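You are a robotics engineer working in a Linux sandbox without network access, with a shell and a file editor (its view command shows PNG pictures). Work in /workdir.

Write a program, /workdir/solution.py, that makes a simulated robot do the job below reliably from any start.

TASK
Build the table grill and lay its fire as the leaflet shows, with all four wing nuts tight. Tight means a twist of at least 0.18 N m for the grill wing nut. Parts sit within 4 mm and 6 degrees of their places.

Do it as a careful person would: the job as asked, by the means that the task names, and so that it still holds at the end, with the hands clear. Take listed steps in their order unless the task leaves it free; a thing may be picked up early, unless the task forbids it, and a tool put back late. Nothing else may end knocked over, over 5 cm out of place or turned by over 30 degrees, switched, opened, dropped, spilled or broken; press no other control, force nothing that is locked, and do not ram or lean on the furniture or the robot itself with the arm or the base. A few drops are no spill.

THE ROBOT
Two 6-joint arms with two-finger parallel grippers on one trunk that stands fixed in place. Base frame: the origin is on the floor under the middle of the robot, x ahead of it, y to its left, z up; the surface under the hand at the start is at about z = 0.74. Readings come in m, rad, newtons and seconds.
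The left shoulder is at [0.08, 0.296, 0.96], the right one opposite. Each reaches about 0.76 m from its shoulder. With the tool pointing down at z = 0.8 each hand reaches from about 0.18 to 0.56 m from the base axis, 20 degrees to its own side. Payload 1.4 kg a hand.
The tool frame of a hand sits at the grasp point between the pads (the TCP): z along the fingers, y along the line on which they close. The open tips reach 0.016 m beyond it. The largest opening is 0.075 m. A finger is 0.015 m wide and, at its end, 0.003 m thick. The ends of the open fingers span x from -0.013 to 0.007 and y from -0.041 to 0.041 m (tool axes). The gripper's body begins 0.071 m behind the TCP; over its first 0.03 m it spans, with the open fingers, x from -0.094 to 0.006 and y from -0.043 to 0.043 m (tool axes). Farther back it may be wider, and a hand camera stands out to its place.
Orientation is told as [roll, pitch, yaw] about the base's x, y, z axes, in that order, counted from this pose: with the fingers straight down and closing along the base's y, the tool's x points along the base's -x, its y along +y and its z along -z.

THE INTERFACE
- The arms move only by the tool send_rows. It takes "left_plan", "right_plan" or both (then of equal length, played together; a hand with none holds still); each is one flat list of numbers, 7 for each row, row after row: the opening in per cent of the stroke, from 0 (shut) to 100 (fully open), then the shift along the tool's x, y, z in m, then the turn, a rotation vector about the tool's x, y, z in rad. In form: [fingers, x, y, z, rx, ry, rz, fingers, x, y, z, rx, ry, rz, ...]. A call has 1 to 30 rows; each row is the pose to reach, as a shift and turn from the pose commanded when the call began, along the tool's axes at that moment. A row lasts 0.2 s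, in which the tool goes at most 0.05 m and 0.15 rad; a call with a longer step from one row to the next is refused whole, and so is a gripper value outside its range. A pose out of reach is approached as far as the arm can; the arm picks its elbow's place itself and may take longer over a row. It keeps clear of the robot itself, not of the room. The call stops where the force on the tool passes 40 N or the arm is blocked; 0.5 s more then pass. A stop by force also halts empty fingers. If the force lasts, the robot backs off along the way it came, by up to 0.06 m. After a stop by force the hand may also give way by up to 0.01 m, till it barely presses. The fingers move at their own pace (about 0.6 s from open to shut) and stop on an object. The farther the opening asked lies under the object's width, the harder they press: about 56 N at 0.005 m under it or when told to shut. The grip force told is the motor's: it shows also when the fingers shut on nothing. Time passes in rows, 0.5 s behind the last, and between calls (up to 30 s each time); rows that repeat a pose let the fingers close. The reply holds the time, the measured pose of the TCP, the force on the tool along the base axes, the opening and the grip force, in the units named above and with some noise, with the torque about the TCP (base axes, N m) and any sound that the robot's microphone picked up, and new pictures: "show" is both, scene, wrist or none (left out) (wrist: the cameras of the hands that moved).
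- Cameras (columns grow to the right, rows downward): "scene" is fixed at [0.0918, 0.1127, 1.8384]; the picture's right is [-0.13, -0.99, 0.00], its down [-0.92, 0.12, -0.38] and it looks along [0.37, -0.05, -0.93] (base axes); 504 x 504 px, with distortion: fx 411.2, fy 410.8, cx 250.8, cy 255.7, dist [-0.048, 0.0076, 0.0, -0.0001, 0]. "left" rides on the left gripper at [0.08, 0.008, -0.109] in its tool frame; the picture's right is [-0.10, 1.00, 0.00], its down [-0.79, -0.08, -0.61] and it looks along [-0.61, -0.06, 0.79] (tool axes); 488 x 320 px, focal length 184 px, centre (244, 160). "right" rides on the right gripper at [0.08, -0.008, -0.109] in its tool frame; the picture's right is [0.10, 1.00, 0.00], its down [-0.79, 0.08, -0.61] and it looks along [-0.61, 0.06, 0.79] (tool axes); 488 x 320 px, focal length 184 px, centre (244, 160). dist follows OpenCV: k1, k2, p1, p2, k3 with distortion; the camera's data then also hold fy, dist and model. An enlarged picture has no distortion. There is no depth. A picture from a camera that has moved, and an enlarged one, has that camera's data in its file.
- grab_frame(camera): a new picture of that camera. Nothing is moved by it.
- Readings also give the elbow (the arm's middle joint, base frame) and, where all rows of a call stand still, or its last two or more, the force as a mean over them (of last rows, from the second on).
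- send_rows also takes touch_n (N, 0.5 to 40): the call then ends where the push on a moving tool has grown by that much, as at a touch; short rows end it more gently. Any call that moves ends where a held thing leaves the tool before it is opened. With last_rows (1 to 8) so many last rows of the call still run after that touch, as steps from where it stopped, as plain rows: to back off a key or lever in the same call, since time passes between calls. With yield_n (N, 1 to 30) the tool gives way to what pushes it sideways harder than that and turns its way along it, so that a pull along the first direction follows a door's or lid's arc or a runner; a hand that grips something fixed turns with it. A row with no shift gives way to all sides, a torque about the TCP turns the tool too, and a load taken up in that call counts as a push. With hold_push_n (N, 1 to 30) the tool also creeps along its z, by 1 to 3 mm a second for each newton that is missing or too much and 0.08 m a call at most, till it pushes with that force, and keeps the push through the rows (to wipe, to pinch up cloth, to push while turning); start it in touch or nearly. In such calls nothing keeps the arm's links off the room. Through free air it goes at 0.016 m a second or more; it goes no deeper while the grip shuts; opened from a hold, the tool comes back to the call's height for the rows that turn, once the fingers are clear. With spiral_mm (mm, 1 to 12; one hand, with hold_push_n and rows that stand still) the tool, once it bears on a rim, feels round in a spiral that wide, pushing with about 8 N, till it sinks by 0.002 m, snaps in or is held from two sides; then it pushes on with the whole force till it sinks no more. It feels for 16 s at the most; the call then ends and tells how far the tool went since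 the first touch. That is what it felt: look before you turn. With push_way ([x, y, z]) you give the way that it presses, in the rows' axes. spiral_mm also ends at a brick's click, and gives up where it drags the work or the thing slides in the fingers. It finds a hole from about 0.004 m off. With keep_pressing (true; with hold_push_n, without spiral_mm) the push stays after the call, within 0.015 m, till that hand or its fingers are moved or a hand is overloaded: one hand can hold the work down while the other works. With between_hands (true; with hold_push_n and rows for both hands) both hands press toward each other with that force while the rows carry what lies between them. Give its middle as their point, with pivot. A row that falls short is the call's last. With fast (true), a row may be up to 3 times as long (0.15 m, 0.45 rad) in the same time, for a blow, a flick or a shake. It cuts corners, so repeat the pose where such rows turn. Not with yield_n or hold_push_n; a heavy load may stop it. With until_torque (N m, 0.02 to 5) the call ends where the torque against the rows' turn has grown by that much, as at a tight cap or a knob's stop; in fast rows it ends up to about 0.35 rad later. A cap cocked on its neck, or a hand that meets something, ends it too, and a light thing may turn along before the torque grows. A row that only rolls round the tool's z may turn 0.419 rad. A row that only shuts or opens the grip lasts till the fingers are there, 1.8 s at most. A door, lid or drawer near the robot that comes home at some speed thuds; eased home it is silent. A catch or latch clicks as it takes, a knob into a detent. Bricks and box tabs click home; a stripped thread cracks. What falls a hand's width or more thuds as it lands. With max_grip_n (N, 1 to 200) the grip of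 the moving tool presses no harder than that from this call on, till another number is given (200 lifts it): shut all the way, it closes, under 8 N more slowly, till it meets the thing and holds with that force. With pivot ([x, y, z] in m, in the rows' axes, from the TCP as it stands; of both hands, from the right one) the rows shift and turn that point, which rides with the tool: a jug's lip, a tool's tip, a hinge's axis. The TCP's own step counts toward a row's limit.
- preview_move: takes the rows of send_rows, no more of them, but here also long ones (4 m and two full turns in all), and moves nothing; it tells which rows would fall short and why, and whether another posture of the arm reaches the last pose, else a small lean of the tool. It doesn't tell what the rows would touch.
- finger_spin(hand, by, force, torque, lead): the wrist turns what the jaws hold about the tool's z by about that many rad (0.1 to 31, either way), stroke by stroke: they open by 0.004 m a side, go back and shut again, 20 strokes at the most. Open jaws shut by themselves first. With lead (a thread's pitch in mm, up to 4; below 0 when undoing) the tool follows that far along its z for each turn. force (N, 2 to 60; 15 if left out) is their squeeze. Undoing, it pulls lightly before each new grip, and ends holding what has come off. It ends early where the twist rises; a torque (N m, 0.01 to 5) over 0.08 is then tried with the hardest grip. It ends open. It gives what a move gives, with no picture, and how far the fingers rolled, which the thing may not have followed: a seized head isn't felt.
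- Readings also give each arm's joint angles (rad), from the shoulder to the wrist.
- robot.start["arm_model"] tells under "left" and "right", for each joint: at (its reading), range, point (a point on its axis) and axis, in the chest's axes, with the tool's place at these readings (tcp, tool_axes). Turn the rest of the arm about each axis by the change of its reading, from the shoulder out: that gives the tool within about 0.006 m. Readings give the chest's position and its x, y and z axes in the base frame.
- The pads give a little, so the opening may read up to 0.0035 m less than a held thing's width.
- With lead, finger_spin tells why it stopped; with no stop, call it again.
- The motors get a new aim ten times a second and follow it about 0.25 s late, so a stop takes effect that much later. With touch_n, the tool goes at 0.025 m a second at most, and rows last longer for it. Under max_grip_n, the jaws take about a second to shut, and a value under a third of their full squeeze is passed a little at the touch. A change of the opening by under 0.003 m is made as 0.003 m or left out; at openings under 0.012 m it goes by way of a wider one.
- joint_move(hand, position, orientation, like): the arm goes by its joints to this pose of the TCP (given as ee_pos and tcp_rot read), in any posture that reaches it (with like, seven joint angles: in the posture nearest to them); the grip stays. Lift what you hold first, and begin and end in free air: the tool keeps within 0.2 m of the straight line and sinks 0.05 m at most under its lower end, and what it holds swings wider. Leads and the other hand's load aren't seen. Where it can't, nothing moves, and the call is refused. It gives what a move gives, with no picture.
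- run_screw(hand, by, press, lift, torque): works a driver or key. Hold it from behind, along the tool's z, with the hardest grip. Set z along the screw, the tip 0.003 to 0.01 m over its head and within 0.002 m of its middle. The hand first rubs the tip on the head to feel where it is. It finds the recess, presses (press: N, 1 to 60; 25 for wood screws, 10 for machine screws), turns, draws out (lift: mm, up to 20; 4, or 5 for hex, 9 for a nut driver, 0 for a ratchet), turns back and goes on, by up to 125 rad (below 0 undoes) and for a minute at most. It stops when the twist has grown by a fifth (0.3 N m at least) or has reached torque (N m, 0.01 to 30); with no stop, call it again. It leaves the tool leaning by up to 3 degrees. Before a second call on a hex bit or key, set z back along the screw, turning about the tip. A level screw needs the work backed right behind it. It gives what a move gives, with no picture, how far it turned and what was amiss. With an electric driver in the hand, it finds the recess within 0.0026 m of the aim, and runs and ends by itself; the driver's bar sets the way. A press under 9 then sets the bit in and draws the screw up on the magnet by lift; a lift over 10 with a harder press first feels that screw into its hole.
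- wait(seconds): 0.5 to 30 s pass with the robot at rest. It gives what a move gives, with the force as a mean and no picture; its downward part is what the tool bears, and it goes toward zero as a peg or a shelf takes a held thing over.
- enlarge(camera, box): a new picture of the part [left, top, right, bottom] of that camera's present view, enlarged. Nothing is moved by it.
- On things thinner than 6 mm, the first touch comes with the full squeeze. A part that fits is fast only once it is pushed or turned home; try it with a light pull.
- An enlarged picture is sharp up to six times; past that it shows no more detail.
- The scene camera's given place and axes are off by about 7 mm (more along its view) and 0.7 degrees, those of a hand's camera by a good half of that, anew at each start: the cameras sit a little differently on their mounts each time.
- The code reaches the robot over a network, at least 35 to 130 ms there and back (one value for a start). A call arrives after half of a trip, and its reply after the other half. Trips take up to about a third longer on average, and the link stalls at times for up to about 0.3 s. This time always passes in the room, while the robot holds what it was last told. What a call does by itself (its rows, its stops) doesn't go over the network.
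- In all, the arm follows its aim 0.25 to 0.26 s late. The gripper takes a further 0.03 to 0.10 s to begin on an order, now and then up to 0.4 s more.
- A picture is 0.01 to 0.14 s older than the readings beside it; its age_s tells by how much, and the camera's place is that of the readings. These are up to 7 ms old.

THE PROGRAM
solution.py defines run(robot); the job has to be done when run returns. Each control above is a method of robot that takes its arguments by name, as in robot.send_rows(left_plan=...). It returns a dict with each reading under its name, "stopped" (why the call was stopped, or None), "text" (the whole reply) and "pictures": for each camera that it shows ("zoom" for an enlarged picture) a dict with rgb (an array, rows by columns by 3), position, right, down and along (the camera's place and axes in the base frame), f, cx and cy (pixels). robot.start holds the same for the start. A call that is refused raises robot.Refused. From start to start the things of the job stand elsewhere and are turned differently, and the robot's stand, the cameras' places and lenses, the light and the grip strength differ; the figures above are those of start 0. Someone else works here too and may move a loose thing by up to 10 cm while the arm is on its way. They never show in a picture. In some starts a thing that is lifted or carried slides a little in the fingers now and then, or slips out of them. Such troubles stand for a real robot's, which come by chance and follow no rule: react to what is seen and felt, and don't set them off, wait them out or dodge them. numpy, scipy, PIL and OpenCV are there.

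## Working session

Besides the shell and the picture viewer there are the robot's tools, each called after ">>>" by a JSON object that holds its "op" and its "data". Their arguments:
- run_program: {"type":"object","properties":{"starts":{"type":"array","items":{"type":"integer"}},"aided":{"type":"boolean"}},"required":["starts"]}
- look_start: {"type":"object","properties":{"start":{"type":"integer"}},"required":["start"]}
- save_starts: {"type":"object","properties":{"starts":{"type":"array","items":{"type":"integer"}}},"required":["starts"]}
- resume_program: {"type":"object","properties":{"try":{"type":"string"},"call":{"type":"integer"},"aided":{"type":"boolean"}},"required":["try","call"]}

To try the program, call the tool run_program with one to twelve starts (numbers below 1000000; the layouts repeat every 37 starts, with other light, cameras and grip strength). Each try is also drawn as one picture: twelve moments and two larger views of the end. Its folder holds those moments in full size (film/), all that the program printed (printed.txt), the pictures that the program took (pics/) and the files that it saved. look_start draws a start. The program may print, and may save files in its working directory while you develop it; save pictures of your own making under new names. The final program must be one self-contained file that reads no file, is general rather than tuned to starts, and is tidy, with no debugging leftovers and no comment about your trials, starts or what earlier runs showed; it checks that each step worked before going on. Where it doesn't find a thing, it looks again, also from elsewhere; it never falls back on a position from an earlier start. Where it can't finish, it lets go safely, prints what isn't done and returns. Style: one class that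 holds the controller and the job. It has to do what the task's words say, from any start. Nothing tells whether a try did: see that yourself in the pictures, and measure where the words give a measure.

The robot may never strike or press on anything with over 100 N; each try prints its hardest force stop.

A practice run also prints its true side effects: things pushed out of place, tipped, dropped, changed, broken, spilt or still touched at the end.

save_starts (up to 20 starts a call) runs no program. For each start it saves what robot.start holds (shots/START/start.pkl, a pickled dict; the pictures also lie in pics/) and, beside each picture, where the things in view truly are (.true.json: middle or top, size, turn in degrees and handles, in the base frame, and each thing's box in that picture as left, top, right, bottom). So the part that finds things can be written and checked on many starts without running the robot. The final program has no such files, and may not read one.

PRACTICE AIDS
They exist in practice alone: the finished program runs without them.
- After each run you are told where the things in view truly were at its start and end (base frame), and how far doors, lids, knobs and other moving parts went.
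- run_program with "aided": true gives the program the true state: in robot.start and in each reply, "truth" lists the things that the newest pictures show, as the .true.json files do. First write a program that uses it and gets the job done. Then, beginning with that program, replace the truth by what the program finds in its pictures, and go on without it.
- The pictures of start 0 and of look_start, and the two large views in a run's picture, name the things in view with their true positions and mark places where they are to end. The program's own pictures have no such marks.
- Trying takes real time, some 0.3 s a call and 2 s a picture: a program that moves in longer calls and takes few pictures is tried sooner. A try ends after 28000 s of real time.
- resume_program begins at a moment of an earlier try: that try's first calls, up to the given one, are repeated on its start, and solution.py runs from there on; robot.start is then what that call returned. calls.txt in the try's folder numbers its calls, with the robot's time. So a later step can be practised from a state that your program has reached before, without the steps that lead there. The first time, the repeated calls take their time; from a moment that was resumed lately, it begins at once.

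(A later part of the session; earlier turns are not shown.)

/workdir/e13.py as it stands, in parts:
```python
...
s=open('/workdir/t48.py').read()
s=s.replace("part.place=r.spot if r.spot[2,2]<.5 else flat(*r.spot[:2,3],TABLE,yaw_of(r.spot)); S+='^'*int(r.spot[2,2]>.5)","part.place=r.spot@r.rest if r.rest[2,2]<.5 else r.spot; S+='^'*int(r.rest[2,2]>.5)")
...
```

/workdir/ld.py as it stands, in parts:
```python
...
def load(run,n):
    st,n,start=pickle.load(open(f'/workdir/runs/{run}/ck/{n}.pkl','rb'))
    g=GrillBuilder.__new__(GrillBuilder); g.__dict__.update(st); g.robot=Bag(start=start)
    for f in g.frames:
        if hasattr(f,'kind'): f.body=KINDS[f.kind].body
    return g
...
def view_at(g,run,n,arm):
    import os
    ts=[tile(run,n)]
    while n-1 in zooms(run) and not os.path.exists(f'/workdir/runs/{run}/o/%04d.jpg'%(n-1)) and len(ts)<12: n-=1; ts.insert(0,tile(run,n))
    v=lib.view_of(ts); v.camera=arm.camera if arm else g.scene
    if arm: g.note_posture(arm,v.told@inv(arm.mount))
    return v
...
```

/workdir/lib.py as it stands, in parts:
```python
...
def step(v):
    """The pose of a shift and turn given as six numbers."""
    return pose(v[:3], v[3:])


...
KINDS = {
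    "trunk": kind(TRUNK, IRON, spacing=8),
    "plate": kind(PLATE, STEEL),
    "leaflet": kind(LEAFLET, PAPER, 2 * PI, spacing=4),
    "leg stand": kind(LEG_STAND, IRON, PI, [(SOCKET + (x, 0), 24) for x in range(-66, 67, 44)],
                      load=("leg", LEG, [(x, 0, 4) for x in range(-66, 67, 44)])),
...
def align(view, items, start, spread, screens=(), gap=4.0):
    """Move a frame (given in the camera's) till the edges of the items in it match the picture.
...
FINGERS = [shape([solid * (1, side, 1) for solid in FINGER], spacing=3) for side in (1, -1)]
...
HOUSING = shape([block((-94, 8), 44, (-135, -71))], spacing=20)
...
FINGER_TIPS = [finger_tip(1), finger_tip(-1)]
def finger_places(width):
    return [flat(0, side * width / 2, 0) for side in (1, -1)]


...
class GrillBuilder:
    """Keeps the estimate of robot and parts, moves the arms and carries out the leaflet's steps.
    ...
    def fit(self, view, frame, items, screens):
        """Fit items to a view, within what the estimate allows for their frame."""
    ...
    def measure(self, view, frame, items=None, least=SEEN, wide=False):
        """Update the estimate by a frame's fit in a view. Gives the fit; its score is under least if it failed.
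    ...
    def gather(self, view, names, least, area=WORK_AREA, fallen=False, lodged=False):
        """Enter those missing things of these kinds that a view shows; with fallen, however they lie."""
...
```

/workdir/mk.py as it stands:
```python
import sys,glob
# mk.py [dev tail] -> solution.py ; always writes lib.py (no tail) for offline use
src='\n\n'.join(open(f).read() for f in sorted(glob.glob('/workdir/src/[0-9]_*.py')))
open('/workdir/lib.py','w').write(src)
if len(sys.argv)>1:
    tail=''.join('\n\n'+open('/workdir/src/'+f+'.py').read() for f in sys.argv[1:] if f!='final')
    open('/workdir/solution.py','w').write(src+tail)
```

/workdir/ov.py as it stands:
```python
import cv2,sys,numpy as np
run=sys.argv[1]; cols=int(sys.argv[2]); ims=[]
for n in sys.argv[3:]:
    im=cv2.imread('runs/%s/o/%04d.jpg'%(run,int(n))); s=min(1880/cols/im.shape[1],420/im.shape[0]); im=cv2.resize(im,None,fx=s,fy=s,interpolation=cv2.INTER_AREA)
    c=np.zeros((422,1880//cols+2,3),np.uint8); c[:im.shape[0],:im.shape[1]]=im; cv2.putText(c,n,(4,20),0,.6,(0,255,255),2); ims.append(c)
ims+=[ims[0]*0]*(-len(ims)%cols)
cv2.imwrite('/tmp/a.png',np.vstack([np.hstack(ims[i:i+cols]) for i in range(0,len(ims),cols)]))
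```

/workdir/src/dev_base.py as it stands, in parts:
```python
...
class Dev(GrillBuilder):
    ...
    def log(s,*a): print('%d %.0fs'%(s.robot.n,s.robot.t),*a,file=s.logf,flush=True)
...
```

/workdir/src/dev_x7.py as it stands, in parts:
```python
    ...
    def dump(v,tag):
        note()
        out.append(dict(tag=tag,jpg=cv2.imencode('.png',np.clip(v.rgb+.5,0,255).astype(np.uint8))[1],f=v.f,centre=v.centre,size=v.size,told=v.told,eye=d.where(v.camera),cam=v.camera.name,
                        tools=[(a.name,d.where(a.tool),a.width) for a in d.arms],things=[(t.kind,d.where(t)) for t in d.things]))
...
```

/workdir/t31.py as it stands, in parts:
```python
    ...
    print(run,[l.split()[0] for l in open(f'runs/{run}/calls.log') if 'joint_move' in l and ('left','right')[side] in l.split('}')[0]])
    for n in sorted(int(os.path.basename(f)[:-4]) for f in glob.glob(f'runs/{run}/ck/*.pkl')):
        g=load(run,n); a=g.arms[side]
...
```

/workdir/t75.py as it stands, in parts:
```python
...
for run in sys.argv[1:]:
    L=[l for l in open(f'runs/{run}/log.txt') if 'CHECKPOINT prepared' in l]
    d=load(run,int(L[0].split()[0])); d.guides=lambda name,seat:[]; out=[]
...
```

```bash
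cd /workdir && cat src/dev_base.py; sed -n 1,124p src/4_arm.py
```

```text
# ---- dev only
import pickle, time, signal, os, sys, traceback, json
np.set_printoptions(precision=1, suppress=True, linewidth=200)
class Tap:
    def __init__(s, robot): s.r=robot; s.start=robot.start; s.Refused=robot.Refused; s.n=0; s.t=0; s.f=open('calls.log','w'); s.last=robot.start; s.true={}
    def __getattr__(s, name):
        def f(**k):
            r=getattr(s.r,name)(**k); s.n+=1; s.t=r.get('time',s.t)
            tr=r.get('truth')
            if tr:
                tr=tr['things'] if isinstance(tr,dict) else tr
                for n in {t['name'] for t in tr}: s.true[n]=[t for t in tr if t['name']==n]
            if name!='enlarge':
                s.last=r
                extra={a:(len(b)//7 if a.endswith('plan') else b) for a,b in k.items() if a not in('position','orientation')}
                keep=[l for l in r['text'].split('\n') if not l.startswith(('left_','right_','chest','time'))]
                h='left' if 'left_plan' in k or k.get('hand')=='left' else 'right'
                print(s.n,s.t,name,extra,r['stopped'],r[h+'_contact_force'],r[h+'_ft_torque'],r[h+'_grip_width'],r[h+'_grip_force'],keep,file=s.f,flush=True)
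            return r
        return f
def overlay(view,fits,path):
    im=(255*(np.clip(view.rgb,0,255)/255.)**.7).astype(np.uint8)[...,::-1].copy()
    for f in fits:
        for p,w in zip(project(view,apply(f.T,f.points)),f.fits):
            cv2.circle(im,tuple((p*16).round().astype(int).tolist()),8,(0,255,0) if w>.3 else (255,0,255),-1,cv2.LINE_AA,4)
    cv2.imwrite(path,im,[cv2.IMWRITE_JPEG_QUALITY,88])
class Dev(GrillBuilder):
    def __init__(s, robot, resume=None):
        tap=Tap(robot); s.t0=time.time(); s.logf=open('log.txt','w'); os.makedirs('o',exist_ok=True); os.makedirs('ck',exist_ok=True)
        if resume:
            st,n,start=pickle.load(open(resume,'rb')); s.__dict__.update(st); tap.n=n; tap.start=start; s.robot=tap
            for t in s.things: t.body=KINDS[t.kind].body
            for a in s.arms: a.__dict__.setdefault('friction',FRICTION)
            [s.__dict__.setdefault(k,[]) for k in('clues','tried','phantoms')]; s.clues=[c for c in s.clues if isinstance(c,tuple)]; s.prepared=1; s.__dict__.setdefault('drags',0); s.nt=0
            if not s.__dict__.get('sites'): s.sites=[s.where(t)[:2,3] for t in s.things if t.kind!='trunk']
            for f in s.frames:
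                if hasattr(f,'kind'): f.body=KINDS[f.kind].body
            s.reply=robot.start
        else: super().__init__(tap)
    def log(s,*a): print('%d %.0fs'%(s.robot.n,s.robot.t),*a,file=s.logf,flush=True)
    def checkpoint(s,tag):
        st={k:v for k,v in s.__dict__.items() if k not in('robot','logf','t0','reply') and not callable(v)}
        fs=[f for f in s.frames if hasattr(f,'kind')]
        for t in fs: t.body=None
        pickle.dump((st,s.robot.n,s.robot.start),open(f'ck/{s.robot.n}.pkl','wb'))
        for t in fs: t.body=KINDS[t.kind].body
        s.log('== CHECKPOINT',tag,'real %.0f cpu %.0f'%(time.time()-s.t0,time.process_time()))
    def picture(s,*a,**k):
        v=super().picture(*a,**k); v.n=s.robot.n; v.shown=[]; return v
    def measure(s,view,frame,*a,**k):
        f=super().measure(view,frame,*a,**k); view.shown.append(f); overlay(view,view.shown,'o/%04d.jpg'%view.n)
        s.log('   see',frame.name,'%.2f'%f.score,len(f.points),f.step*1000,'m%.1f'%norm(f.moved)); return f
    def send(s,arm,aims,**k):
        r=super().send(arm,aims,**k)
        if r and 'torque' not in r: s.log('   STOP',r)
        return r
    def anchor(s,arm):
        had=arm.aim is not None; T=s.where(arm.tool); n=s.robot.n; super().anchor(arm); m=(s.where(arm.tool)-T)[:3,3]*1000
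        if n==s.robot.n: s.log('  ANCHOR refused')
        elif had and norm(m)>2: s.log('  anchor moved',m)
    def move(s,arm,tool,*a,**k):
        r=super().move(arm,tool,*a,**k)
        if 'force' in k: s.log('  forced',np.array(k['force']),'z %.1f'%(s.where(arm.tool)[2,3]*1000),'off',(s.where(arm.tool)-tool)[:3,3]*1000,'F',s.reply[arm.name+'_contact_force'],'w %.1f'%(arm.width*1000),s.reply[arm.name+'_grip_force'])
        return r
    def terr(s,part):
        def one(p):
            key={'plate':'foot plate','leg':'grill leg','nut':'wing nut','lighter':'firelighter'}.get(p.kind,p.kind)
            c=[t for n,l in s.robot.true.items() if n.endswith(key) for t in l]
            if not c: return None
            T=s.where(p); e=apply(T,(p.body.low+p.body.high)/2*(0,0,1)); t=min(c,key=lambda t:norm(np.array(t['centre'])-e))
            return np.r_[(e-t['centre'])*1000,np.degrees(wrap(yaw_of(T)-np.radians(t['yaw']),KINDS[p.kind].period))],t['tilt']
        ref=[b for b in s.all('bowl') if b.seat is not None and b is not part]
        a,b=one(part),one(ref[0] if ref else s.plate)
        return '' if a is None or b is None else 'E'+str(a[0]-b[0])+'t%d'%a[1]
    def take(s,plan):
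        show(s,plan); super().take(plan); s.log('  held',unstep(pose(-PAD)@plan.part.place@plan.hold@pose(PAD))*1000,'w%.1f'%(plan.arm.width*1000))
    def lower(s,plan,shift,*a):
        o=super().lower(plan,shift,*a); s.log('  lower',np.array(shift)*1000,'->',o*1000,'F%.0f'%s.reply[plan.arm.name+'_contact_force'][2],s.terr(plan.part)); return o
    def nudge(s,arm,tool,points,upward):
        m=lambda:(apply(s.where(arm.tool),points)-apply(tool,points)).mean(0)*1000
        a=m(); q=arm.joints.q; r=super().nudge(arm,tool,points,upward); s.log('   see nudge',a,'->',m(),(arm.joints.q-q)*1000); return r
    def leave(s,plan):
        super().leave(plan); s.log('RESULT',unstep(inv(plan.seat)@plan.part.place)*1000,s.terr(plan.part))
    def find_wings(s,arm,nut):
        super().find_wings(arm,nut); s.log('   see wings',(nut.place-nut.seat)[:3,3]*1000,'yaw %.0f'%np.degrees(wrap(yaw_of(s.where(nut)),PI)))
    def stroke(s,arm,nut,tilt,first,last):
        w=arm.width; m=(apply(s.where(arm.tool),PAD)-apply(s.where(nut),NUT_GRIP))*1000; r=super().stroke(arm,nut,tilt,first,last)
        s.log('  stroke %s tilt %.1f %.2f>%.2f at %.2f sum %.1f w %.0f T %.2f h %.1f'%(arm.name[0],tilt,first,last,s.hand_yaw(arm,last),nut.turned,w*1000,s.reply[arm.name+'_ft_torque'][2],(nut.place-nut.seat)[2,3]*1000),m,r); return r
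    def set_down(s,arm,spot,rest=np.eye(4)): s.log('RELAY to',spot[:3,3]*1000,'%.0f'%np.degrees(yaw_of(spot)),'up %.2f'%rest[2,2]); return super().set_down(arm,spot,rest)
    def adopt(s,view,name,place,rest,lodged):
        if s.robot.t>30: s.log('ADOPT',name,place[:3,3]*1000,'up',place[2,:3]*100,'askew'*int(lodged))
        return super().adopt(view,name,place,rest,lodged)
    def advance(s,name):
        try: r=super().advance(name)
        except Exception as e:
            s.log('TROUBLE',name,repr(e)[:200],[f.name for f in traceback.extract_tb(e.__traceback__)][2:])
            s.nt=getattr(s,'nt',0)+1
            if s.nt>getattr(s,'most',7): raise TimeoutError('too many troubles')
            raise
        s.checkpoint(('DONE ' if r else 'piece ')+name); return r
    def recover(s):
        try: super().recover()
        except Exception as e:
            s.log('TROUBLE in recover',repr(e)[:200],[f.name for f in traceback.extract_tb(e.__traceback__)][2:]); raise
        s.checkpoint('recovered')
    def prepare(s):
        if getattr(s,'prepared',0): return
        super().prepare(); s.prepared=1; s.checkpoint('prepared %s'%s.missing())
    def set_in(s,plan):
        try: super().set_in(plan)
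        except Exception as e: s.log('  set_in failed',repr(e)[:200]); raise
    def forget(s,t,m=True): m and s.log('FORGET',t.name,s.where(t)[:3,3]*1000); super().forget(t,m)
    def scan(s,spot,*a,**k): s.log('  scan',np.array(spot[:2])*1000); super().scan(spot,*a,**k)
    def sitting(s,arm,parts):
        r=super().sitting(arm,parts); s.log('  sitting',[(p.kind,round(p.score,2),p in r) for p in parts]); return r
    def drag(s,plan):
        a=s.where(plan.part); T=a@plan.take
        s.log('DRAG',plan.part.name,plan.arm.name,a[:2,3]*1000,'by',plan.shift[:2]*1000,'at',apply(plan.take,(0.0015,0,.016))*1000,'lean %.0f p %.0f'%(np.degrees(np.arccos(-T[2,2])),plan.press))
        old=list(s.things)
        try: super().drag(plan)
        finally: s.log('  dragged',[((s.where(p)-a)[:2,3]*1000,'%.0f'%np.degrees(wrap(yaw_of(p.place)-yaw_of(a),PI))) for p in s.loose(plan.part.kind) if p not in old])
def dev_run(robot, body, limit, resume=None):
    def boom(*a): raise TimeoutError('watchdog')
    signal.signal(signal.SIGALRM,boom); signal.alarm(limit); cv2.setNumThreads(1)
    if robot.start.get('time',1)>0:
        import glob
        for f in sorted(glob.glob('/workdir/runs/*/log.txt'))[::-1][:60]:
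            for l in open(f):
                w=l.split()
                if not resume and 'CHECKPOINT' in l and abs(float(w[1][:-1])-robot.start['time'])<1.6:
                    ck=os.path.dirname(f)+'/ck/%s.pkl'%w[0]; st=pickle.load(open(ck,'rb'))[0]
                    if all(norm((a.foot@chain(a.joints.q)[0])[:3,3]-robot.start[a.name+'_ee_pos'])<.004 for a in st['arms']): resume=ck
        print(resume); assert resume
    d=Dev(robot,resume)
    try: body(d)
    except Exception: d.log(traceback.format_exc()); print(traceback.format_exc()[-32:])
    d.checkpoint('end')
# ---------------------------------------------------------------- arm and hand

# Joint angles count from the posture with the upper arm upright and the fingers down.
AXES = np.eye(3)[[2, 1, 1, 1, 0, 2]]
LINKS = np.array([(20, 0, 41), (0, 0, 264), (245, 0, 60), (0, 0, -74), (0, 0, 0), (-44, 0, -166.3)]) * MM
LIMITS = np.array([(-2.58, -1.53, -1.05, -3.1, -1.53, -2.06), (2.58, 2.06, 1.48, -0.035, 1.53, 2.06)])
REACH = 0.5111  # from the shoulder to the wrist, with the elbow at its limit
DOWN = pose(turn=(0, PI, 0))
FRICTION = np.array([5, 14, 10, 9, 11, 7.5]) * MM  # rad by which a moving joint trails its aim
LANDING = 0.0025  # rad by which that varies
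STIFFNESS = np.array([80, 80, 80, 10, 10, 10])  # N m for each rad
# What the joint readings miss (rad): offset, sag for each N m, a slowly changing rest, and rattle.
JOINT_ERRORS = np.array([[30] * 6, [5, 5, 5, 20, 20, 20], [4.5] * 6, [0.8] * 6]) * MM
STROKE = 0.075
HOVER = 0.045
LEANS = np.arange(-3, 4) * 0.09
HOOK = 0.008  # how far behind and below an edge the fingers' ends go to draw a part along
PAD = np.array([1.2, 0, 11]) * MM  # the point between the pads that grips, in the tool's frame
JAWS = PAD + np.array([(0, 20, 0), (0, -20, 0), (0, 0, -20)]) * MM
ALONG_PADS = np.array([1, 0, 1, 0, 1, 0])  # the parts of a step that lie in the plane of the pads

# Sections of a finger: z, back and front x, inner and outer distance from the pad's face.
SECTIONS = [[(x, y, z) for x in (back, 7) for y in (inner, outer)] for z, back, inner, outer in (
    (16, -4, 0, 2.8), (-10.8, -25.7, 0, 7.7), (-45, -56.6, 3, 21), (-71, -94, 3, 28))]
FINGER = [np.vstack(SECTIONS[:2]), np.vstack(SECTIONS[1:]), block((-92, -50), (3, 21), (-71, -44))]
FINGER_ENDS, FINGER_ROOTS = [np.vstack(mirrored([np.array(section)], 1)) * MM for section in SECTIONS[:2]]
FINGERS = [shape([solid * (1, side, 1) for solid in FINGER], spacing=3) for side in (1, -1)]
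PALM = shape([block((-94, 8), 44, (-135, -71)), block((-85, -3), 40, (-210, -135)),
              block((8, 104), 24, (-135, -94))], spacing=20)
HOUSING = shape([block((-94, 8), 44, (-135, -71))], spacing=20)
LIMB = shape([block((-50, 310), 42, 50)], spacing=50)


def finger_tip(side):
    """The end of a finger, of which only the outline is looked for."""
    body = shape([np.vstack(SECTIONS[i:i + 2]) * (1, side, 1) for i in (0, 1)], spacing=1)
    height = body.points[:, 2]
    keep = (height > -0.036) & ((abs(body.tangent[:, 2]) > 0.3) | (height > 0.0155))
    for field in ("points", "tangent", "first", "second", "soft", "span"):
        setattr(body, field, getattr(body, field)[keep])
    body.soft[:] = True
    return body


FINGER_TIPS = [finger_tip(1), finger_tip(-1)]


def finger_places(width):
    return [flat(0, side * width / 2, 0) for side in (1, -1)]


def hand_cloud(width):
    """Points on a hand, in its tool's frame."""
    return np.vstack([PALM.cloud, *(apply(place, body.cloud) for body, place in zip(FINGERS, finger_places(width)))])


def chain(q):
    """The tool's pose and the joints' points and axes, from the arm's foot."""
    T, points, axes = np.eye(4), [], []
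    for angle, axis, link in zip(q, AXES, LINKS):
        points.append(T[:3, 3])
        axes.append(T[:3, :3] @ axis)
        T = T @ pose(turn=axis * angle) @ pose(link)
    return T @ DOWN, np.array(points), np.array(axes)


def joints_for(T, slack=0.0):
    """Joint angles for one or many tool poses given from the arm's foot; not numbers beyond the reach and slack."""
    R = T[..., :3, :3] @ DOWN[:3, :3]
    x, y, z = np.moveaxis(T[..., :3, 3] - R @ LINKS[5], -1, 0)
    swing = np.arctan2(y, x)
    cos, sin = np.cos(swing)[..., None], np.sin(swing)[..., None]
    ahead, aside = cos * R[..., 0, :] + sin * R[..., 1, :], cos * R[..., 1, :] - sin * R[..., 0, :]
    pitch = np.arctan2(ahead[..., 2], R[..., 2, 2])
    out = np.hypot(x, y) - LINKS[0, 0] - LINKS[3, 2] * np.sin(pitch)
    up = z - LINKS[0, 2] - LINKS[3, 2] * np.cos(pitch)
    upper, fore = norm(LINKS[1:3])
    with np.errstate(invalid="ignore"):
        reach = np.hypot(out, up)
        reach = np.where((REACH < reach) & (reach < REACH + slack), REACH, reach)
        bend = np.arccos((reach ** 2 - upper ** 2 - fore ** 2) / (2 * upper * fore))
    shoulder = np.arctan2(out, up) - np.arctan2(fore * np.sin(bend), upper + fore * np.cos(bend))
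    elbow = bend - np.arctan2(LINKS[2, 0], LINKS[2, 2])
    return np.stack([swing, shoulder, elbow, pitch - shoulder - elbow, -np.arcsin(aside[..., 2].clip(-1, 1)),
                     np.arctan2(aside[..., 0], aside[..., 1])], -1)


def leeway(q):
    """How far one or many postures are from the nearest joint limit."""
    return np.nan_to_num(np.minimum(q - LIMITS[0], LIMITS[1] - q).min(-1), nan=-1)


def bearing(q, force):
    """By how much the joints are aimed beyond a posture for the fingers to exert a force."""
    tool, points, axes = chain(q)
    return np.cross(axes, apply(tool, PAD) - points) @ force / STIFFNESS


def error_weights(q):
    """How much each of the joint errors counts in a posture; sag goes by the torque of the arm's weight."""
    tool, points, axes = chain(q)
    masses = [(1.2, points[1:3].mean(0)), (1.0, points[2:4].mean(0)), (0.4, points[4]), (0.35, points[5]),
              (0.7, apply(tool, (-0.03, 0, -0.09)))]
    weights = np.ones((4, 6))
    for j in range(6):
        moment = sum(mass * (centre - points[j]) for mass, centre in masses[max(j - 1, 0):])
        weights[1, j] = 9.8 * np.cross(UP, moment) @ axes[j]
    return weights


def tool_pose(position, yaw=0.0, tilt=0.0):
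    """A tool pointing down, turned by the yaw, with the fingers tilted away from its camera's side."""
    return flat(*position, yaw) @ pose(turn=(0, -tilt, 0)) @ DOWN


def above(tool, height):
    """One or many tool poses higher up; close to the trunk, the way up leads away from it."""
    higher = raised(tool, height)
    higher[..., 0, 3] += 0.35 * min(height, HOVER) * (tool[..., 0, 3] < 0.2)
    return higher


@cache
def grips_of(name, fallen=False):
```

```bash
cd /workdir && for r in 063_start54 064_start54 061_start54; do echo == $r; head -22 runs/$r/log.txt | sed -E 's/  */ /g' | cut -c1-130; done; ls runs/064_start54 runs/064_start54/o | tr '\n' ' '
```

```text
== 063_start54
10 9s see plate 10 0.88 687 [-0.2 0.4 2.1 1. -2.3 0.4] m0.4
10 9s see leaflet 11 0.88 261 [-1.8 -0.3 4.1 -1.1 1.9 -1.4] m1.5
10 9s see bowl 12 0.85 535 [ 2. -0.3 -3.3 -0. 1.8 0.3] m1.0
10 9s see rack 13 0.86 1050 [-0. -2.5 -8.9 0.8 -1.9 0.3] m2.3
10 9s see grate 14 0.73 457 [ 0.8 1.1 -2. -1.5 0.4 -0.4] m0.5
10 9s see pan 15 0.72 286 [ 0. -0.1 0.2 0.4 -0.1 -1.8] m0.1
10 9s see leg stand 16 0.68 320 [ 0. 0.1 -1.2 -0.3 -0.6 1.6] m0.4
10 9s see handle 21 0.84 139 [ 0.1 0.2 -1.2 0. -1. -0.4] m0.3
10 9s see handle 22 0.86 137 [ 0.4 0. -1.3 -0.1 -0.1 0.1] m0.3
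10 9s see log 23 0.85 79 [ 0.1 -0. -0.4 -0.4 -0. 1.2] m0.1
10 9s see log 24 0.85 76 [ 0.3 0. -1.5 -0. -0. -1. ] m0.1
10 9s see log 25 0.83 78 [ 0. -1. -2.2 0.1 0. -1.4] m0.2
10 9s see nut 26 0.80 48 [-0. -0. -0.1 0.1 0.3 -0.1] m0.0
10 9s see nut 27 0.79 48 [ 0.3 0.1 -1.1 0.5 -0.2 0.8] m0.1
10 9s see nut 28 0.86 47 [ 0. 0.1 -0.3 -0. 0.1 -14. ] m0.3
10 9s see nut 29 0.79 46 [ -0.1 0.1 -0.3 0. 0.3 -23.2] m0.4
10 9s see lighter 30 0.86 30 [ 0.1 0. -1. 0.3 -0.9 0.6] m0.1
10 9s see lighter 31 0.86 32 [-0.1 0.1 0.4 0.2 0.1 -0.4] m0.0
12 28s anchor moved [-1.9 0.2 -0.6]
14 29s see left tool 0.56 182 [-0.3 1.7 1.8 0. -1.3 -1.6] m0.8
16 30s see left tool 0.38 203 [ 0. 0.1 -0. 1.3 -1.9 1.3] m0.5
18 31s see left tool 0.45 207 [ 0.1 0. -0. 0.7 -2.7 -0.3] m0.6
== 064_start54
10 9s see plate 10 0.88 687 [-0.2 0.4 2.1 1. -2.2 0.4] m0.4
10 9s see leaflet 11 0.89 260 [-1.8 -0.3 4.1 -1. 1.9 -1.5] m1.5
10 9s see bowl 12 0.84 535 [ 1.9 -0.3 -3.2 0.1 1.7 0.2] m1.0
10 9s see rack 13 0.86 1051 [-0.1 -2.5 -9. 0.9 -1.9 0.3] m2.3
10 9s see grate 14 0.73 460 [ 0.7 1.1 -1.9 -1.5 0.4 0.6] m0.5
10 9s see pan 15 0.69 285 [-1. 0.5 -2.3 0.2 -1. -0.9] m0.5
10 9s see shield stand 16 0.52 185 [-0. 0.1 -0.4 0.4 -0.3 0.3] m0.2
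10 9s see leg stand 18 0.68 319 [ 0. 0.1 -1.2 -0.4 -0.5 1.2] m0.4
10 9s see handle 23 0.85 139 [ 0.1 0.2 -1.1 0. -0.9 -0.4] m0.3
10 9s see handle 24 0.86 137 [ 0.4 0. -1.3 -0.1 -0.1 -0.2] m0.3
10 9s see log 25 0.84 79 [ 0.1 0. -0.4 -0.4 -0. 1.5] m0.1
10 9s see log 26 0.85 76 [ 0.2 0.1 -1.4 -0. -0.1 -1.6] m0.1
10 9s see log 27 0.83 78 [ 0.1 -1.1 -2.2 0.1 0. -1.5] m0.2
10 9s see nut 28 0.86 46 [ 0. -0. -0.2 0.1 -0.3 3. ] m0.1
10 9s see nut 29 0.80 47 [ 0. 0. -0. 0.2 0.2 0.2] m0.0
10 9s see nut 30 0.86 47 [ -0. 0. 0. 0. 0.2 -14.5] m0.3
10 9s see nut 31 0.79 48 [ 0.2 0.1 -1. 0.5 -0.2 1.1] m0.1
10 9s see lighter 32 0.86 30 [ 0.1 0. -1. 0.4 -0.9 0.6] m0.1
10 9s see lighter 33 0.86 32 [-0.1 0.1 0.4 0.3 0.1 -0.4] m0.0
14 29s see left tool 0.55 181 [-0.3 1.7 1.7 0.1 -1.4 -1.7] m0.8
16 31s see left tool 0.38 203 [ 0.1 0.1 0. 1.7 -2.1 1.3] m0.6
18 32s see left tool 0.45 207 [ 0.1 0. -0. 0.6 -2.7 -0.2] m0.6
== 061_start54
10 9s see plate 10 0.88 687 [-0.2 0.4 2.1 1. -2.2 0.4] m0.4
10 9s see leaflet 11 0.89 260 [-1.8 -0.3 4.1 -1. 1.9 -1.5] m1.5
10 9s see bowl 12 0.85 535 [ 2. -0.3 -3.3 0. 1.7 0.2] m1.0
10 9s see rack 13 0.86 1050 [-0.1 -2.6 -9. 0.9 -1.9 0.2] m2.3
10 9s see grate 14 0.73 459 [ 0.7 1.1 -1.9 -1.5 0.3 -0.1] m0.5
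10 9s see pan 15 0.71 286 [ 0. -0.1 0.1 0.4 -0.1 -1.7] m0.1
10 9s see leg stand 16 0.68 320 [ 0.1 0. -1.1 -0.5 -0.6 1.3] m0.4
10 9s see handle 21 0.84 139 [ 0.1 0.2 -1.2 0.1 -1. -0.3] m0.3
10 9s see handle 22 0.86 137 [ 0.4 0. -1.4 -0.1 -0.1 0. ] m0.3
10 9s see log 23 0.85 79 [ 0.1 -0. -0.5 -0.4 -0.1 2. ] m0.1
10 9s see log 24 0.85 76 [ 0.2 0. -1.5 -0. -0. -1.1] m0.1
10 9s see log 25 0.83 78 [ 0. -1. -2.2 0.1 0. -1.6] m0.2
10 9s see nut 26 0.83 48 [ 0. -0. -0.2 0.4 0.2 2.5] m0.1
10 9s see nut 27 0.86 47 [ -0.1 0. -0.2 -0. 0.4 -16.9] m0.3
10 9s see nut 28 0.80 48 [ 0.1 0.1 -0.9 0.4 -0.1 1.2] m0.1
10 9s see nut 29 0.78 46 [ -0.1 0.1 -0.3 -0. 0.3 -22.1] m0.4
10 9s see lighter 30 0.85 30 [ 0.2 0. -1. 0.3 -0.9 0.6] m0.1
10 9s see lighter 31 0.85 32 [-0.1 0.1 0.4 0.3 0.1 -0.4] m0.0
14 30s see left tool 0.55 181 [-0.3 1.7 1.7 0.1 -1.4 -1.7] m0.8
16 32s see left tool 0.38 203 [ 0.1 0.1 -0. 1.4 -1.9 1.4] m0.6
18 33s see left tool 0.45 207 [ 0.1 0. -0. 0.7 -2.4 -0.3] m0.6
20 38s anchor moved [ 2.1 -0.1 1.2]
runs/064_start54: calls.log calls.txt ck film film.png log.txt o pics printed.txt solution.py  runs/064_start54/o: 0010.jpg 0014.jpg 0016.jpg 0018.jpg 0022.jpg 0028.jpg 
```

```bash
cd /workdir && for r in 063_start54 064_start54 061_start54; do echo == $r; awk '$1+0>=19 && $1+0<=70' runs/$r/log.txt | grep -v anchor | sed -E 's/  */ /g' | cut -c1-130 | head -14; done; python3 ov.py 064_start54 2 22 28; echo; for r in runs/06[01]_*; do echo -n "${r#runs/0} "; grep "see plate" $r/log.txt | sed -n 2,7p | awk '{printf "%s ", $6}'; echo; done
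```

```text
== 063_start54
22 36s see plate 10 0.43 705 [ -2.9 0.6 -3.8 10.7 -16.1 -6.4] m0.6
28 38s see plate 10 0.55 689 [-1.1 -2. 2.1 35.7 35. 6.2] m1.6
28 38s see plate 10 0.83 653 [-2.5 -0.5 -0.3 5.5 0.2 -0. ] m0.3
33 48s see right tool 0.52 186 [ 0.4 -0.1 3. -0.3 -0.3 1.2] m0.8
35 50s see right tool 0.38 205 [ 0.1 0. -0. 0.8 -2.5 -0.6] m0.6
37 51s see right tool 0.44 207 [ 0.1 0. -0.1 0.1 -2.1 0.5] m0.5
37 51s scan [632.5 264.6]
44 58s see plate 10 0.78 526 [-0.1 0.1 0.5 0.7 -2.6 0.9] m0.2
44 58s see leg stand 16 0.55 497 [ 0.9 4.6 -0.4 0.3 -4.7 40.3] m2.8
44 58s see nut 29 0.00 0 [0. 0. 0. 0. 0. 0.] m0.0
44 58s scan [ 600. -100.]
51 69s see rack 13 0.46 1499 [ 4.1 -1.1 -4.2 25.7 -37.3 19.8] m1.4
51 69s see log 24 0.28 136 [ 13.7 10.3 21.9 35.2 -56.3 -36.3] m1.1
51 69s FORGET log 24 [ 522.7 -206.3 740. ]
== 064_start54
22 37s see plate 10 0.50 714 [ -2.6 1.5 -0.3 58.9 32.6 -14.6] m2.0
28 39s see plate 10 0.39 684 [-3.1 -2.6 5.6 21.6 30. 11.3] m1.1
28 39s see plate 10 0.51 676 [ -1.4 1.8 6.7 -17.1 22.4 -1.5] m0.5
28 39s see plate 10 0.51 689 [-1.5 -3. 7.1 25.4 30.7 9.3] m1.2
28 39s see plate 10 0.38 687 [ 5.4 -42.3 3.1 31.9 17.4 12.9] m2.1
28 39s see plate 10 0.32 769 [ -14.2 15.3 76.9 -135.8 68.2 0.9] m3.4
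28 39s see plate 10 0.43 682 [ 44.9 24. 8.6 -15.7 9.8 23.7] m1.9
28 39s see plate 10 0.52 684 [ 4.2 -3.9 6.2 23.5 24.7 -9.4] m1.1
28 39s Traceback (most recent call last):
28 39s == CHECKPOINT end real 66 cpu 18
== 061_start54
22 38s see plate 10 0.81 706 [ 0.6 1.6 -3.1 -23.5 -23.6 -14.4] m1.2
27 47s see right tool 0.53 186 [ 0.4 -0.1 3. -0.3 -0.2 1.3] m0.8
29 48s see right tool 0.37 205 [ 0.2 0. -0.1 0.6 -2.2 -0.5] m0.6
31 50s see right tool 0.44 207 [ 0.1 0. -0.2 -0. -2. 0.4] m0.6
35 55s see plate 10 0.69 798 [ 0.5 -0.7 -0.2 6.7 6.6 6.8] m0.4
35 55s scan [632.8 264.8]
43 68s see plate 10 0.79 572 [-0. 0. 0.1 1.9 -0.4 -0.1] m0.1
43 68s see leg stand 16 0.72 481 [-0.8 1. 0.1 -0.9 0.2 -0.8] m1.3
43 68s see nut 29 0.00 0 [0. 0. 0. 0. 0. 0.] m0.0
43 68s scan [ 600. -100.]
50 79s see rack 13 0.80 1558 [ 0.1 -0.1 -0.3 -0.3 -2.5 0.8] m0.3
50 79s see log 24 0.82 113 [-0.1 -1.5 0.3 -0.8 0.3 2.1] m1.3
50 79s scan [ 600. -360.]
56 83s see log 24 0.66 102 [ 0.1 -0. -0.2 -0.9 -1.2 -0.6] m0.2

60_start25 0.82 0.85 0.78 0.74 0.65 0.71 
60_start26 0.82 0.84 0.78 0.80 0.71 0.73 
60_start27 0.79 0.81 0.68 0.82 0.80 0.79 
60_start28 0.85 0.82 0.77 0.74 0.78 0.67 
60_start29 0.84 0.82 0.77 0.71 0.68 0.75 
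60_start30 0.80 0.83 0.81 0.78 0.82 0.79 
60_start31 0.82 0.79 0.80 0.82 0.77 0.77 
60_start32 0.81 0.83 0.73 0.88 0.83 0.73 
60_start33 0.81 0.74 0.73 0.78 0.79 0.78 
60_start34 0.83 0.81 0.77 0.83 0.77 0.79 
60_start35 0.80 0.79 0.79 0.75 0.65 0.62 
60_start36 0.85 0.82 0.79 0.68 0.65 0.66 
61_start38 0.81 0.80 0.79 0.79 0.72 0.72 
61_start42 0.84 0.83 0.79 0.82 0.82 0.80 
61_start43 0.79 0.80 0.75 0.68 0.59 0.60 
61_start45 0.86 0.83 0.77 0.78 0.69 0.68 
61_start53 0.83 0.82 0.79 0.76 0.84 0.61 
61_start54 0.81 0.69 0.79 0.86 0.78 0.79 
61_start56 0.83 0.81 0.79 0.82 0.68 0.75 
61_start57 0.86 0.79 0.75 0.84 0.78 0.80 
61_start58 0.83 0.83 0.79 0.76 0.64 0.65 
61_start59 0.80 0.77 0.73 0.71 0.79 0.88 
61_start61 0.83 0.82 0.79 0.80 0.82 0.78 
61_start64 0.84 0.73 0.78 0.83 0.84 0.78 
```

View /tmp/a.png

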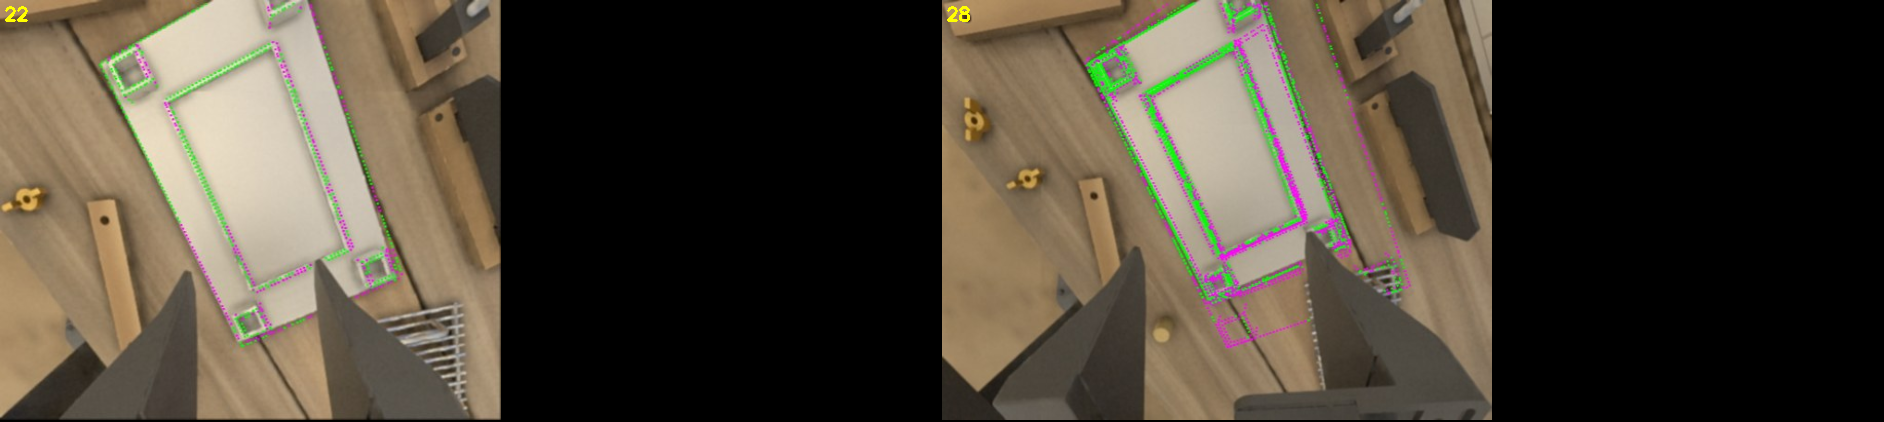

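```bash
cd /workdir && sed -n 1,160p src/3_vision.py
```

```text
# ---------------------------------------------------------------- fitting a model to a picture

PITCH = 0.5  # pixels between the samples across an edge
HIDDEN = 22  # with no more points of its edges in view, a poor fit tells nothing against a thing


def view_of(tiles):
    """One view from enlarged pictures of a camera that stood still, with its lens and its told pose."""
    f = max(tile["f"] for tile in tiles)
    boxes = np.array([(np.array([(0, 0), t["rgb"].shape[1::-1]]) - (t["cx"], t["cy"])) * f / t["f"] for t in tiles])
    corner = boxes[:, 0].min(0)
    size = (boxes[:, 1].max(0) - corner).round().astype(int)
    rgb = np.full((size[1], size[0], 3), np.nan, np.float32)
    for tile, box in zip(tiles, boxes):
        scale = f / tile["f"]
        move = np.c_[np.eye(2) * scale, box[0] - corner + (scale - 1) / 2]
        part = cv2.warpAffine(np.float32(tile["rgb"]), move, size.tolist(), borderValue=(np.nan,) * 3)
        both = np.isfinite(rgb + part)[..., 0]
        gain = np.median((rgb[both] + 2) / (part[both] + 2), 0) if both.any() else 1  # each has its own exposure
        rgb = np.where(np.isnan(part), rgb, part * np.float32(gain))
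    return Bag(rgb=cv2.GaussianBlur(np.nan_to_num(rgb), (0, 0), 0.7), f=f, size=size, centre=-corner - 0.5,
               told=told_pose(tiles[0]), faint=0.035)


def told_pose(picture):
    axes = Rotation.from_matrix(np.c_[picture["right"], picture["down"], picture["along"]])
    return pose(picture["position"], axes.as_matrix())


def halved(view):
    rgb = cv2.pyrDown(view.rgb)
    return Bag(rgb=rgb, f=view.f / 2, size=np.array(rgb.shape[1::-1]), centre=view.centre / 2, faint=view.faint)


def project(view, points):
    """Pixels of points given in the camera's frame."""
    return view.centre + view.f * points[..., :2] / np.maximum(points[..., 2:], 1e-4)


def unscreened(points, screens):
    """Which points (camera frame) none of the screens, each (body, pose, margin), hides."""
    free = np.ones(len(points), bool)
    for body, place, margin in screens:
        back = inv(place)
        free[free] = ~hidden(body, back[:3, 3], apply(back, points[free]), margin)
    return free


def visible_edges(view, body, T, screens=(), gap=4.0):
    """Edge points of a body at T (camera frame) that show, about gap pixels apart."""
    towards = inv(T)[:3, 3] - body.points
    front = [(towards * n).sum(1) > 0 for n in (body.first, body.second)]
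    points = apply(T, body.points)
    pixels = project(view, points)
    run = project(view, points + body.tangent @ T[:3, :3].T * body.span[:, None]) - pixels
    keep = np.where(body.soft, front[0] != front[1], front[0] | front[1]) & (points[:, 2] > 0.02)
    index = np.flatnonzero(keep & ((pixels > 3) & (pixels < view.size - 4)).all(1))
    index = index[np.diff(np.cumsum(norm(run[index])) // gap, prepend=-1) > 0]
    return index[unscreened(points[index], [(body, T, -0.00015), *screens])]


def edge_profiles(view, points, tangent, T, reach):
    """Edge strength across each edge point, and the pixels it moves for a step of T."""
    seen = apply(T, points)
    pixels = project(view, seen)
    along = project(view, seen + 1e-4 * tangent @ T[:3, :3].T) - pixels
    along /= norm(along)[:, None] + 1e-12
    across = along[:, ::-1] * (-1, 1)
    half = int(reach / PITCH) + 1
    offsets = np.arange(-half, half + 1) * PITCH
    colour = 0
    for shift in (-1.5, 0, 1.5):
        at = ((pixels + shift * along)[:, None] + offsets[:, None] * across[:, None]).astype(np.float32)
        colour = colour + cv2.remap(view.rgb, at, None, cv2.INTER_CUBIC, borderMode=cv2.BORDER_REPLICATE) / 3
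    slope = (colour[:, 2:] - colour[:, :-2]) / (2 * PITCH)
    colour = cv2.blur(colour, (9, 1))[:, 1:-1] + 10
    level = norm(colour)
    shade = (slope * colour).sum(2) / level
    tint = np.maximum((slope ** 2).sum(2) - shade ** 2, 0)
    strength = np.sqrt(shade ** 2 + 9 * tint) / (cv2.dilate(level, np.ones((1, 13))) + 20)
    push = np.c_[across, -(across * seen[:, :2]).sum(1) / seen[:, 2]] * view.f / seen[:, 2:] @ T[:3, :3]
    return strength / view.faint, np.c_[push, np.cross(points, push)]


def peaks_of(strength):
    """Offsets (pixels) and merits (0 to 1) of the edges along each profile."""
    before, here, after = strength[:, :-2], strength[:, 1:-1], strength[:, 2:]
    bend = np.minimum(before + after - 2 * here, -1e-9)
    offset = np.arange(here.shape[1]) - here.shape[1] // 2 + np.clip((before - after) / (2 * bend), -1, 1)
    return offset * PITCH, np.where((here >= before) & (here > after), here ** 2 / (here ** 2 + 1), 0)


def refine(peaks, slope, guess, widths):
    """Refine a step, in units of which 1 is likely, so that the edge points lie on edges."""
    offset, merit = peaks
    rows = np.arange(len(slope))
    for width in widths:
        fit = merit * np.exp(-0.5 * ((offset - (slope @ guess)[:, None]) / width) ** 2)
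        best = fit.argmax(1)
        weight = fit[rows, best] * 0.15
        information = slope.T @ (slope * weight[:, None]) + np.eye(len(guess))
        guess = np.linalg.solve(information, slope.T @ (weight * offset[rows, best]))
    return guess, fit[rows, best], information


def coarse_step(view, points, tangent, T, spread):
    """Search the three ways in which the likely steps move the picture most."""
    pick = np.linspace(0, len(points) - 1, min(len(points), 260)).astype(int)
    points, tangent = points[pick], tangent[pick]
    slope = edge_profiles(view, points, tangent, T, 1)[1] @ spread
    _, sizes, ways = np.linalg.svd(slope / np.sqrt(len(slope)), full_matrices=False)
    for _ in range(4):
        if np.prod(np.maximum(sizes[:3], 1)) > 300:
            view, sizes = halved(view), sizes / 2
    strength, slope = edge_profiles(view, points, tangent, T, min(4.5 * norm(sizes) + 4, 120))
    peaks, slope = peaks_of(strength), slope @ spread
    merit = cv2.GaussianBlur(cv2.dilate(peaks[1].astype(np.float32), np.ones((1, 5))), (0, 0), 2, sigmaY=1e-3)
    axes = [np.linspace(-3, 3, 2 * int(2.5 * s) + 1) if s > 0.4 else [0.0] for s in np.minimum(sizes[:3], 20)]
    grid = np.stack(np.meshgrid(*axes, indexing="ij"), -1).reshape(-1, 3)
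    grid = (grid[norm(grid) <= 3.3] @ ways[:3]).astype(np.float32)
    scores = np.zeros(len(grid), np.float32)
    for row, move in zip(merit, (slope / PITCH).astype(np.float32)):
        scores += row.take((grid @ move + len(row) / 2).astype(np.int32), mode="clip")
    scores = scores / len(merit) - 0.004 * norm(grid) ** 2
    found = []
    for _ in range(min(8, len(grid))):
        guess = grid[scores.argmax()]
        scores[norm((grid - guess) @ ways.T * sizes) < 2.5] = -1
        guess, fit, _ = refine(peaks, slope, guess, (3, 2.5, 2, 2, 1.5, 1.5, 1.2, 1.2))
        found.append((fit.mean() - 0.004 * guess @ guess, guess))
    return max(found, key=lambda pair: pair[0])[1]


def align(view, items, start, spread, screens=(), gap=4.0):
    """Move a frame (given in the camera's) till the edges of the items in it match the picture.

    Items are (body, pose in the frame); spread (6 x 6) maps unit normal numbers to likely steps of the frame.
    """
    T, moved = start, np.zeros(6)
    for widths in (None, (2.5, 2, 1.5, 1.5, 1.2, 1.2), (1.2, 1, 0.8, 0.8, 0.8)):
        points, tangent = [], []
        for i, (body, place) in enumerate(items):
            others = [(b, T @ p, -0.00015) for j, (b, p) in enumerate(items) if j != i]
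            index = visible_edges(view, body, T @ place, [*others, *screens], gap)
            points.append(apply(place, body.points[index]))
            tangent.append(body.tangent[index] @ place[:3, :3].T)
        points, tangent = np.vstack(points), np.vstack(tangent)
        if len(points) < 12:
            return Bag(T=start, score=0.0, points=points[:0], fits=points[:0, 0], moved=moved * 0)
        if widths is None:
            moved = coarse_step(view, points, tangent, T, spread)
        else:
            strength, slope = edge_profiles(view, points, tangent, T, 7)
            (offset, merit), slope = peaks_of(strength), slope @ spread
            moved, fits, information = refine((offset + (slope @ moved)[:, None], merit), slope, moved, widths)
        T = start @ step(spread @ moved)
    return Bag(T=T, score=float(fits.mean()), points=points, fits=fits, moved=moved, information=information)


# ---------------------------------------------------------------- finding things on the table
```

```bash
cd /workdir && cat > t80.py <<'E'
from ld import *
import glob,os,re,copy,time
def fresh(run):
    ck=sorted(glob.glob(f'runs/{run}/ck/*.pkl'))[0]
    start=pickle.load(open(ck,'rb'))[2]
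    g=GrillBuilder(Bag(start=start))
    L=[l.split() for l in open(f'runs/{run}/log.txt')][:80]
    n0=int(L[0][0]); g.arms[0].parked=g.arms[1].parked=True
    for a in g.arms: a.joints.q=np.array([1.5*a.side,.2,.15,-.35,-.55*a.side,-1.9*a.side])
    g.gather(view_at(g,run,n0,None),['plate'],.55)
    out=[]
    for arm in g.arms:
        idx=[i for i,l in enumerate(L) if l[2:5]==['see',arm.name,'tool']]
        if len(idx)<3: continue
        nxt=[l for l in L[idx[2]+1:] if l[2]!='anchor'][0]
        if nxt[2:4]!=['see','plate']: continue
        h=copy.copy(g); 
        for f in g.frames:
            if hasattr(f,'kind'): f.body=None
        h.robot=None; h=copy.deepcopy(h); h.robot=g.robot
        for f in g.frames+h.frames:
            if hasattr(f,'kind'): f.body=KINDS[f.kind].body
        a=h.arms[arm.side<0]
        for i,w in zip(idx,(.075,.025,.05)):
            a.width=w; v=view_at(h,run,int(L[i][0]),a); v.faint=.14
            h.measure(v,a.tool,list(zip(FINGER_TIPS,finger_places(w))),.3)
        v=view_at(h,run,int(nxt[0]),a)
        keep=[]
        old=lib.align
        lib.align=lambda *A,**K:(keep.append(A),old(*A,**K))[1]
        h.fit(v,h.plate,[(h.plate.body,np.eye(4))],h.screens(a.camera,[h.plate])); lib.align=old
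        view,items,st,spread,screens=keep[0]; del view.camera
        out.append((run,arm.name,view,st,spread,[(s[1],s[2]) for s in screens[1+3*(arm.side<0):][:3]]))
    return out
S=[]
for r in sorted(glob.glob('runs/06[0134]_*')):
    try: S+=fresh(os.path.basename(r))
    except Exception as e: print(r,repr(e)[:80])
pickle.dump(S,open('/tmp/first_looks.pkl','wb')); print(len(S))
E
timeout 550 python3 t80.py
```

```text
runs/061_start59 AttributeError("'NoneType' object has no attribute 'body'")
runs/064_start54 IndexError('list index out of range')
71
```

```bash
cd /workdir && sed -i 's/L=\[l.split() for l in open(f.runs\/{run}\/log.txt.)\]\[:80\]/L=[l.split() for l in open(f"runs\/{run}\/log.txt") if l[0].isdigit()][:80]/' t80.py && timeout 500 python3 t80.py; cat > t81.py <<'E'
from ld import *
import time
S=pickle.load(open('/tmp/first_looks.pkl','rb')); rng=np.random.default_rng(0)
body=KINDS['plate'].body; R=[]; t=time.time()
for run,name,view,st,spread,sc in S:
    screens=[(b,p,m) for b,(p,m) in zip([*FINGERS,HOUSING],sc)]
    row=[]
    for k in range(4):
        s=st@step(spread@rng.normal(size=6)*.5*(k>0))
        f=align(view,[(body,np.eye(4))],s,spread,screens); row.append(f.score)
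    R.append(row)
    if min(row)<.6: print(run,name,' '.join('%.2f'%x for x in row))
R=np.array(R); print((R<.5).mean(),(R<.6).mean(),R.mean(),time.time()-t)
E
timeout 500 python3 t81.py
```

```text
runs/061_start59 AttributeError("'NoneType' object has no attribute 'body'")
72
060_start25 left 0.82 0.81 0.54 0.48
060_start25 right 0.75 0.75 0.44 0.53
060_start27 right 0.82 0.56 0.57 0.48
060_start28 right 0.45 0.33 0.41 0.40
060_start29 left 0.62 0.52 0.53 0.53
060_start29 right 0.47 0.47 0.56 0.48
060_start30 left 0.80 0.80 0.80 0.57
060_start32 left 0.80 0.49 0.26 0.54
060_start33 left 0.81 0.81 0.81 0.57
060_start33 right 0.57 0.58 0.48 0.78
060_start34 left 0.83 0.46 0.83 0.83
060_start34 right 0.83 0.83 0.83 0.52
060_start35 right 0.48 0.76 0.41 0.52
060_start36 right 0.68 0.45 0.55 0.38
061_start38 right 0.79 0.51 0.79 0.66
061_start42 left 0.84 0.84 0.47 0.84
061_start42 right 0.82 0.45 0.41 0.82
061_start43 left 0.54 0.79 0.51 0.43
061_start43 right 0.37 0.33 0.33 0.37
061_start45 left 0.75 0.51 0.86 0.86
061_start45 right 0.64 0.46 0.54 0.78
061_start53 left 0.83 0.53 0.69 0.83
061_start53 right 0.76 0.53 0.44 0.76
061_start54 left 0.81 0.81 0.81 0.50
061_start54 right 0.57 0.69 0.69 0.48
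061_start56 right 0.82 0.82 0.51 0.82
061_start57 left 0.56 0.71 0.52 0.49
061_start58 right 0.76 0.48 0.63 0.76
061_start61 left 0.59 0.45 0.38 0.49
061_start61 right 0.79 0.26 0.79 0.36
061_start64 left 0.84 0.35 0.71 0.71
061_start64 right 0.83 0.58 0.83 0.64
063_start17 left 0.84 0.84 0.51 0.84
063_start25 left 0.50 0.81 0.53 0.47
063_start29 right 0.72 0.43 0.41 0.72
063_start38 right 0.53 0.52 0.78 0.44
063_start43 left 0.49 0.41 0.58 0.51
063_start43 right 0.39 0.37 0.37 0.68
063_start45 left 0.85 0.85 0.58 0.56
063_start45 right 0.64 0.63 0.47 0.57
064_start10 right 0.75 0.52 0.45 0.52
064_start17 left 0.83 0.83 0.58 0.83
064_start43 left 0.50 0.56 0.45 0.41
064_start43 right 0.47 0.36 0.32 0.34
064_start45 left 0.74 0.42 0.72 0.86
064_start54 left 0.82 0.50 0.83 0.34
0.2013888888888889 0.3541666666666667 0.6753520007258061 11.651174545288086
```

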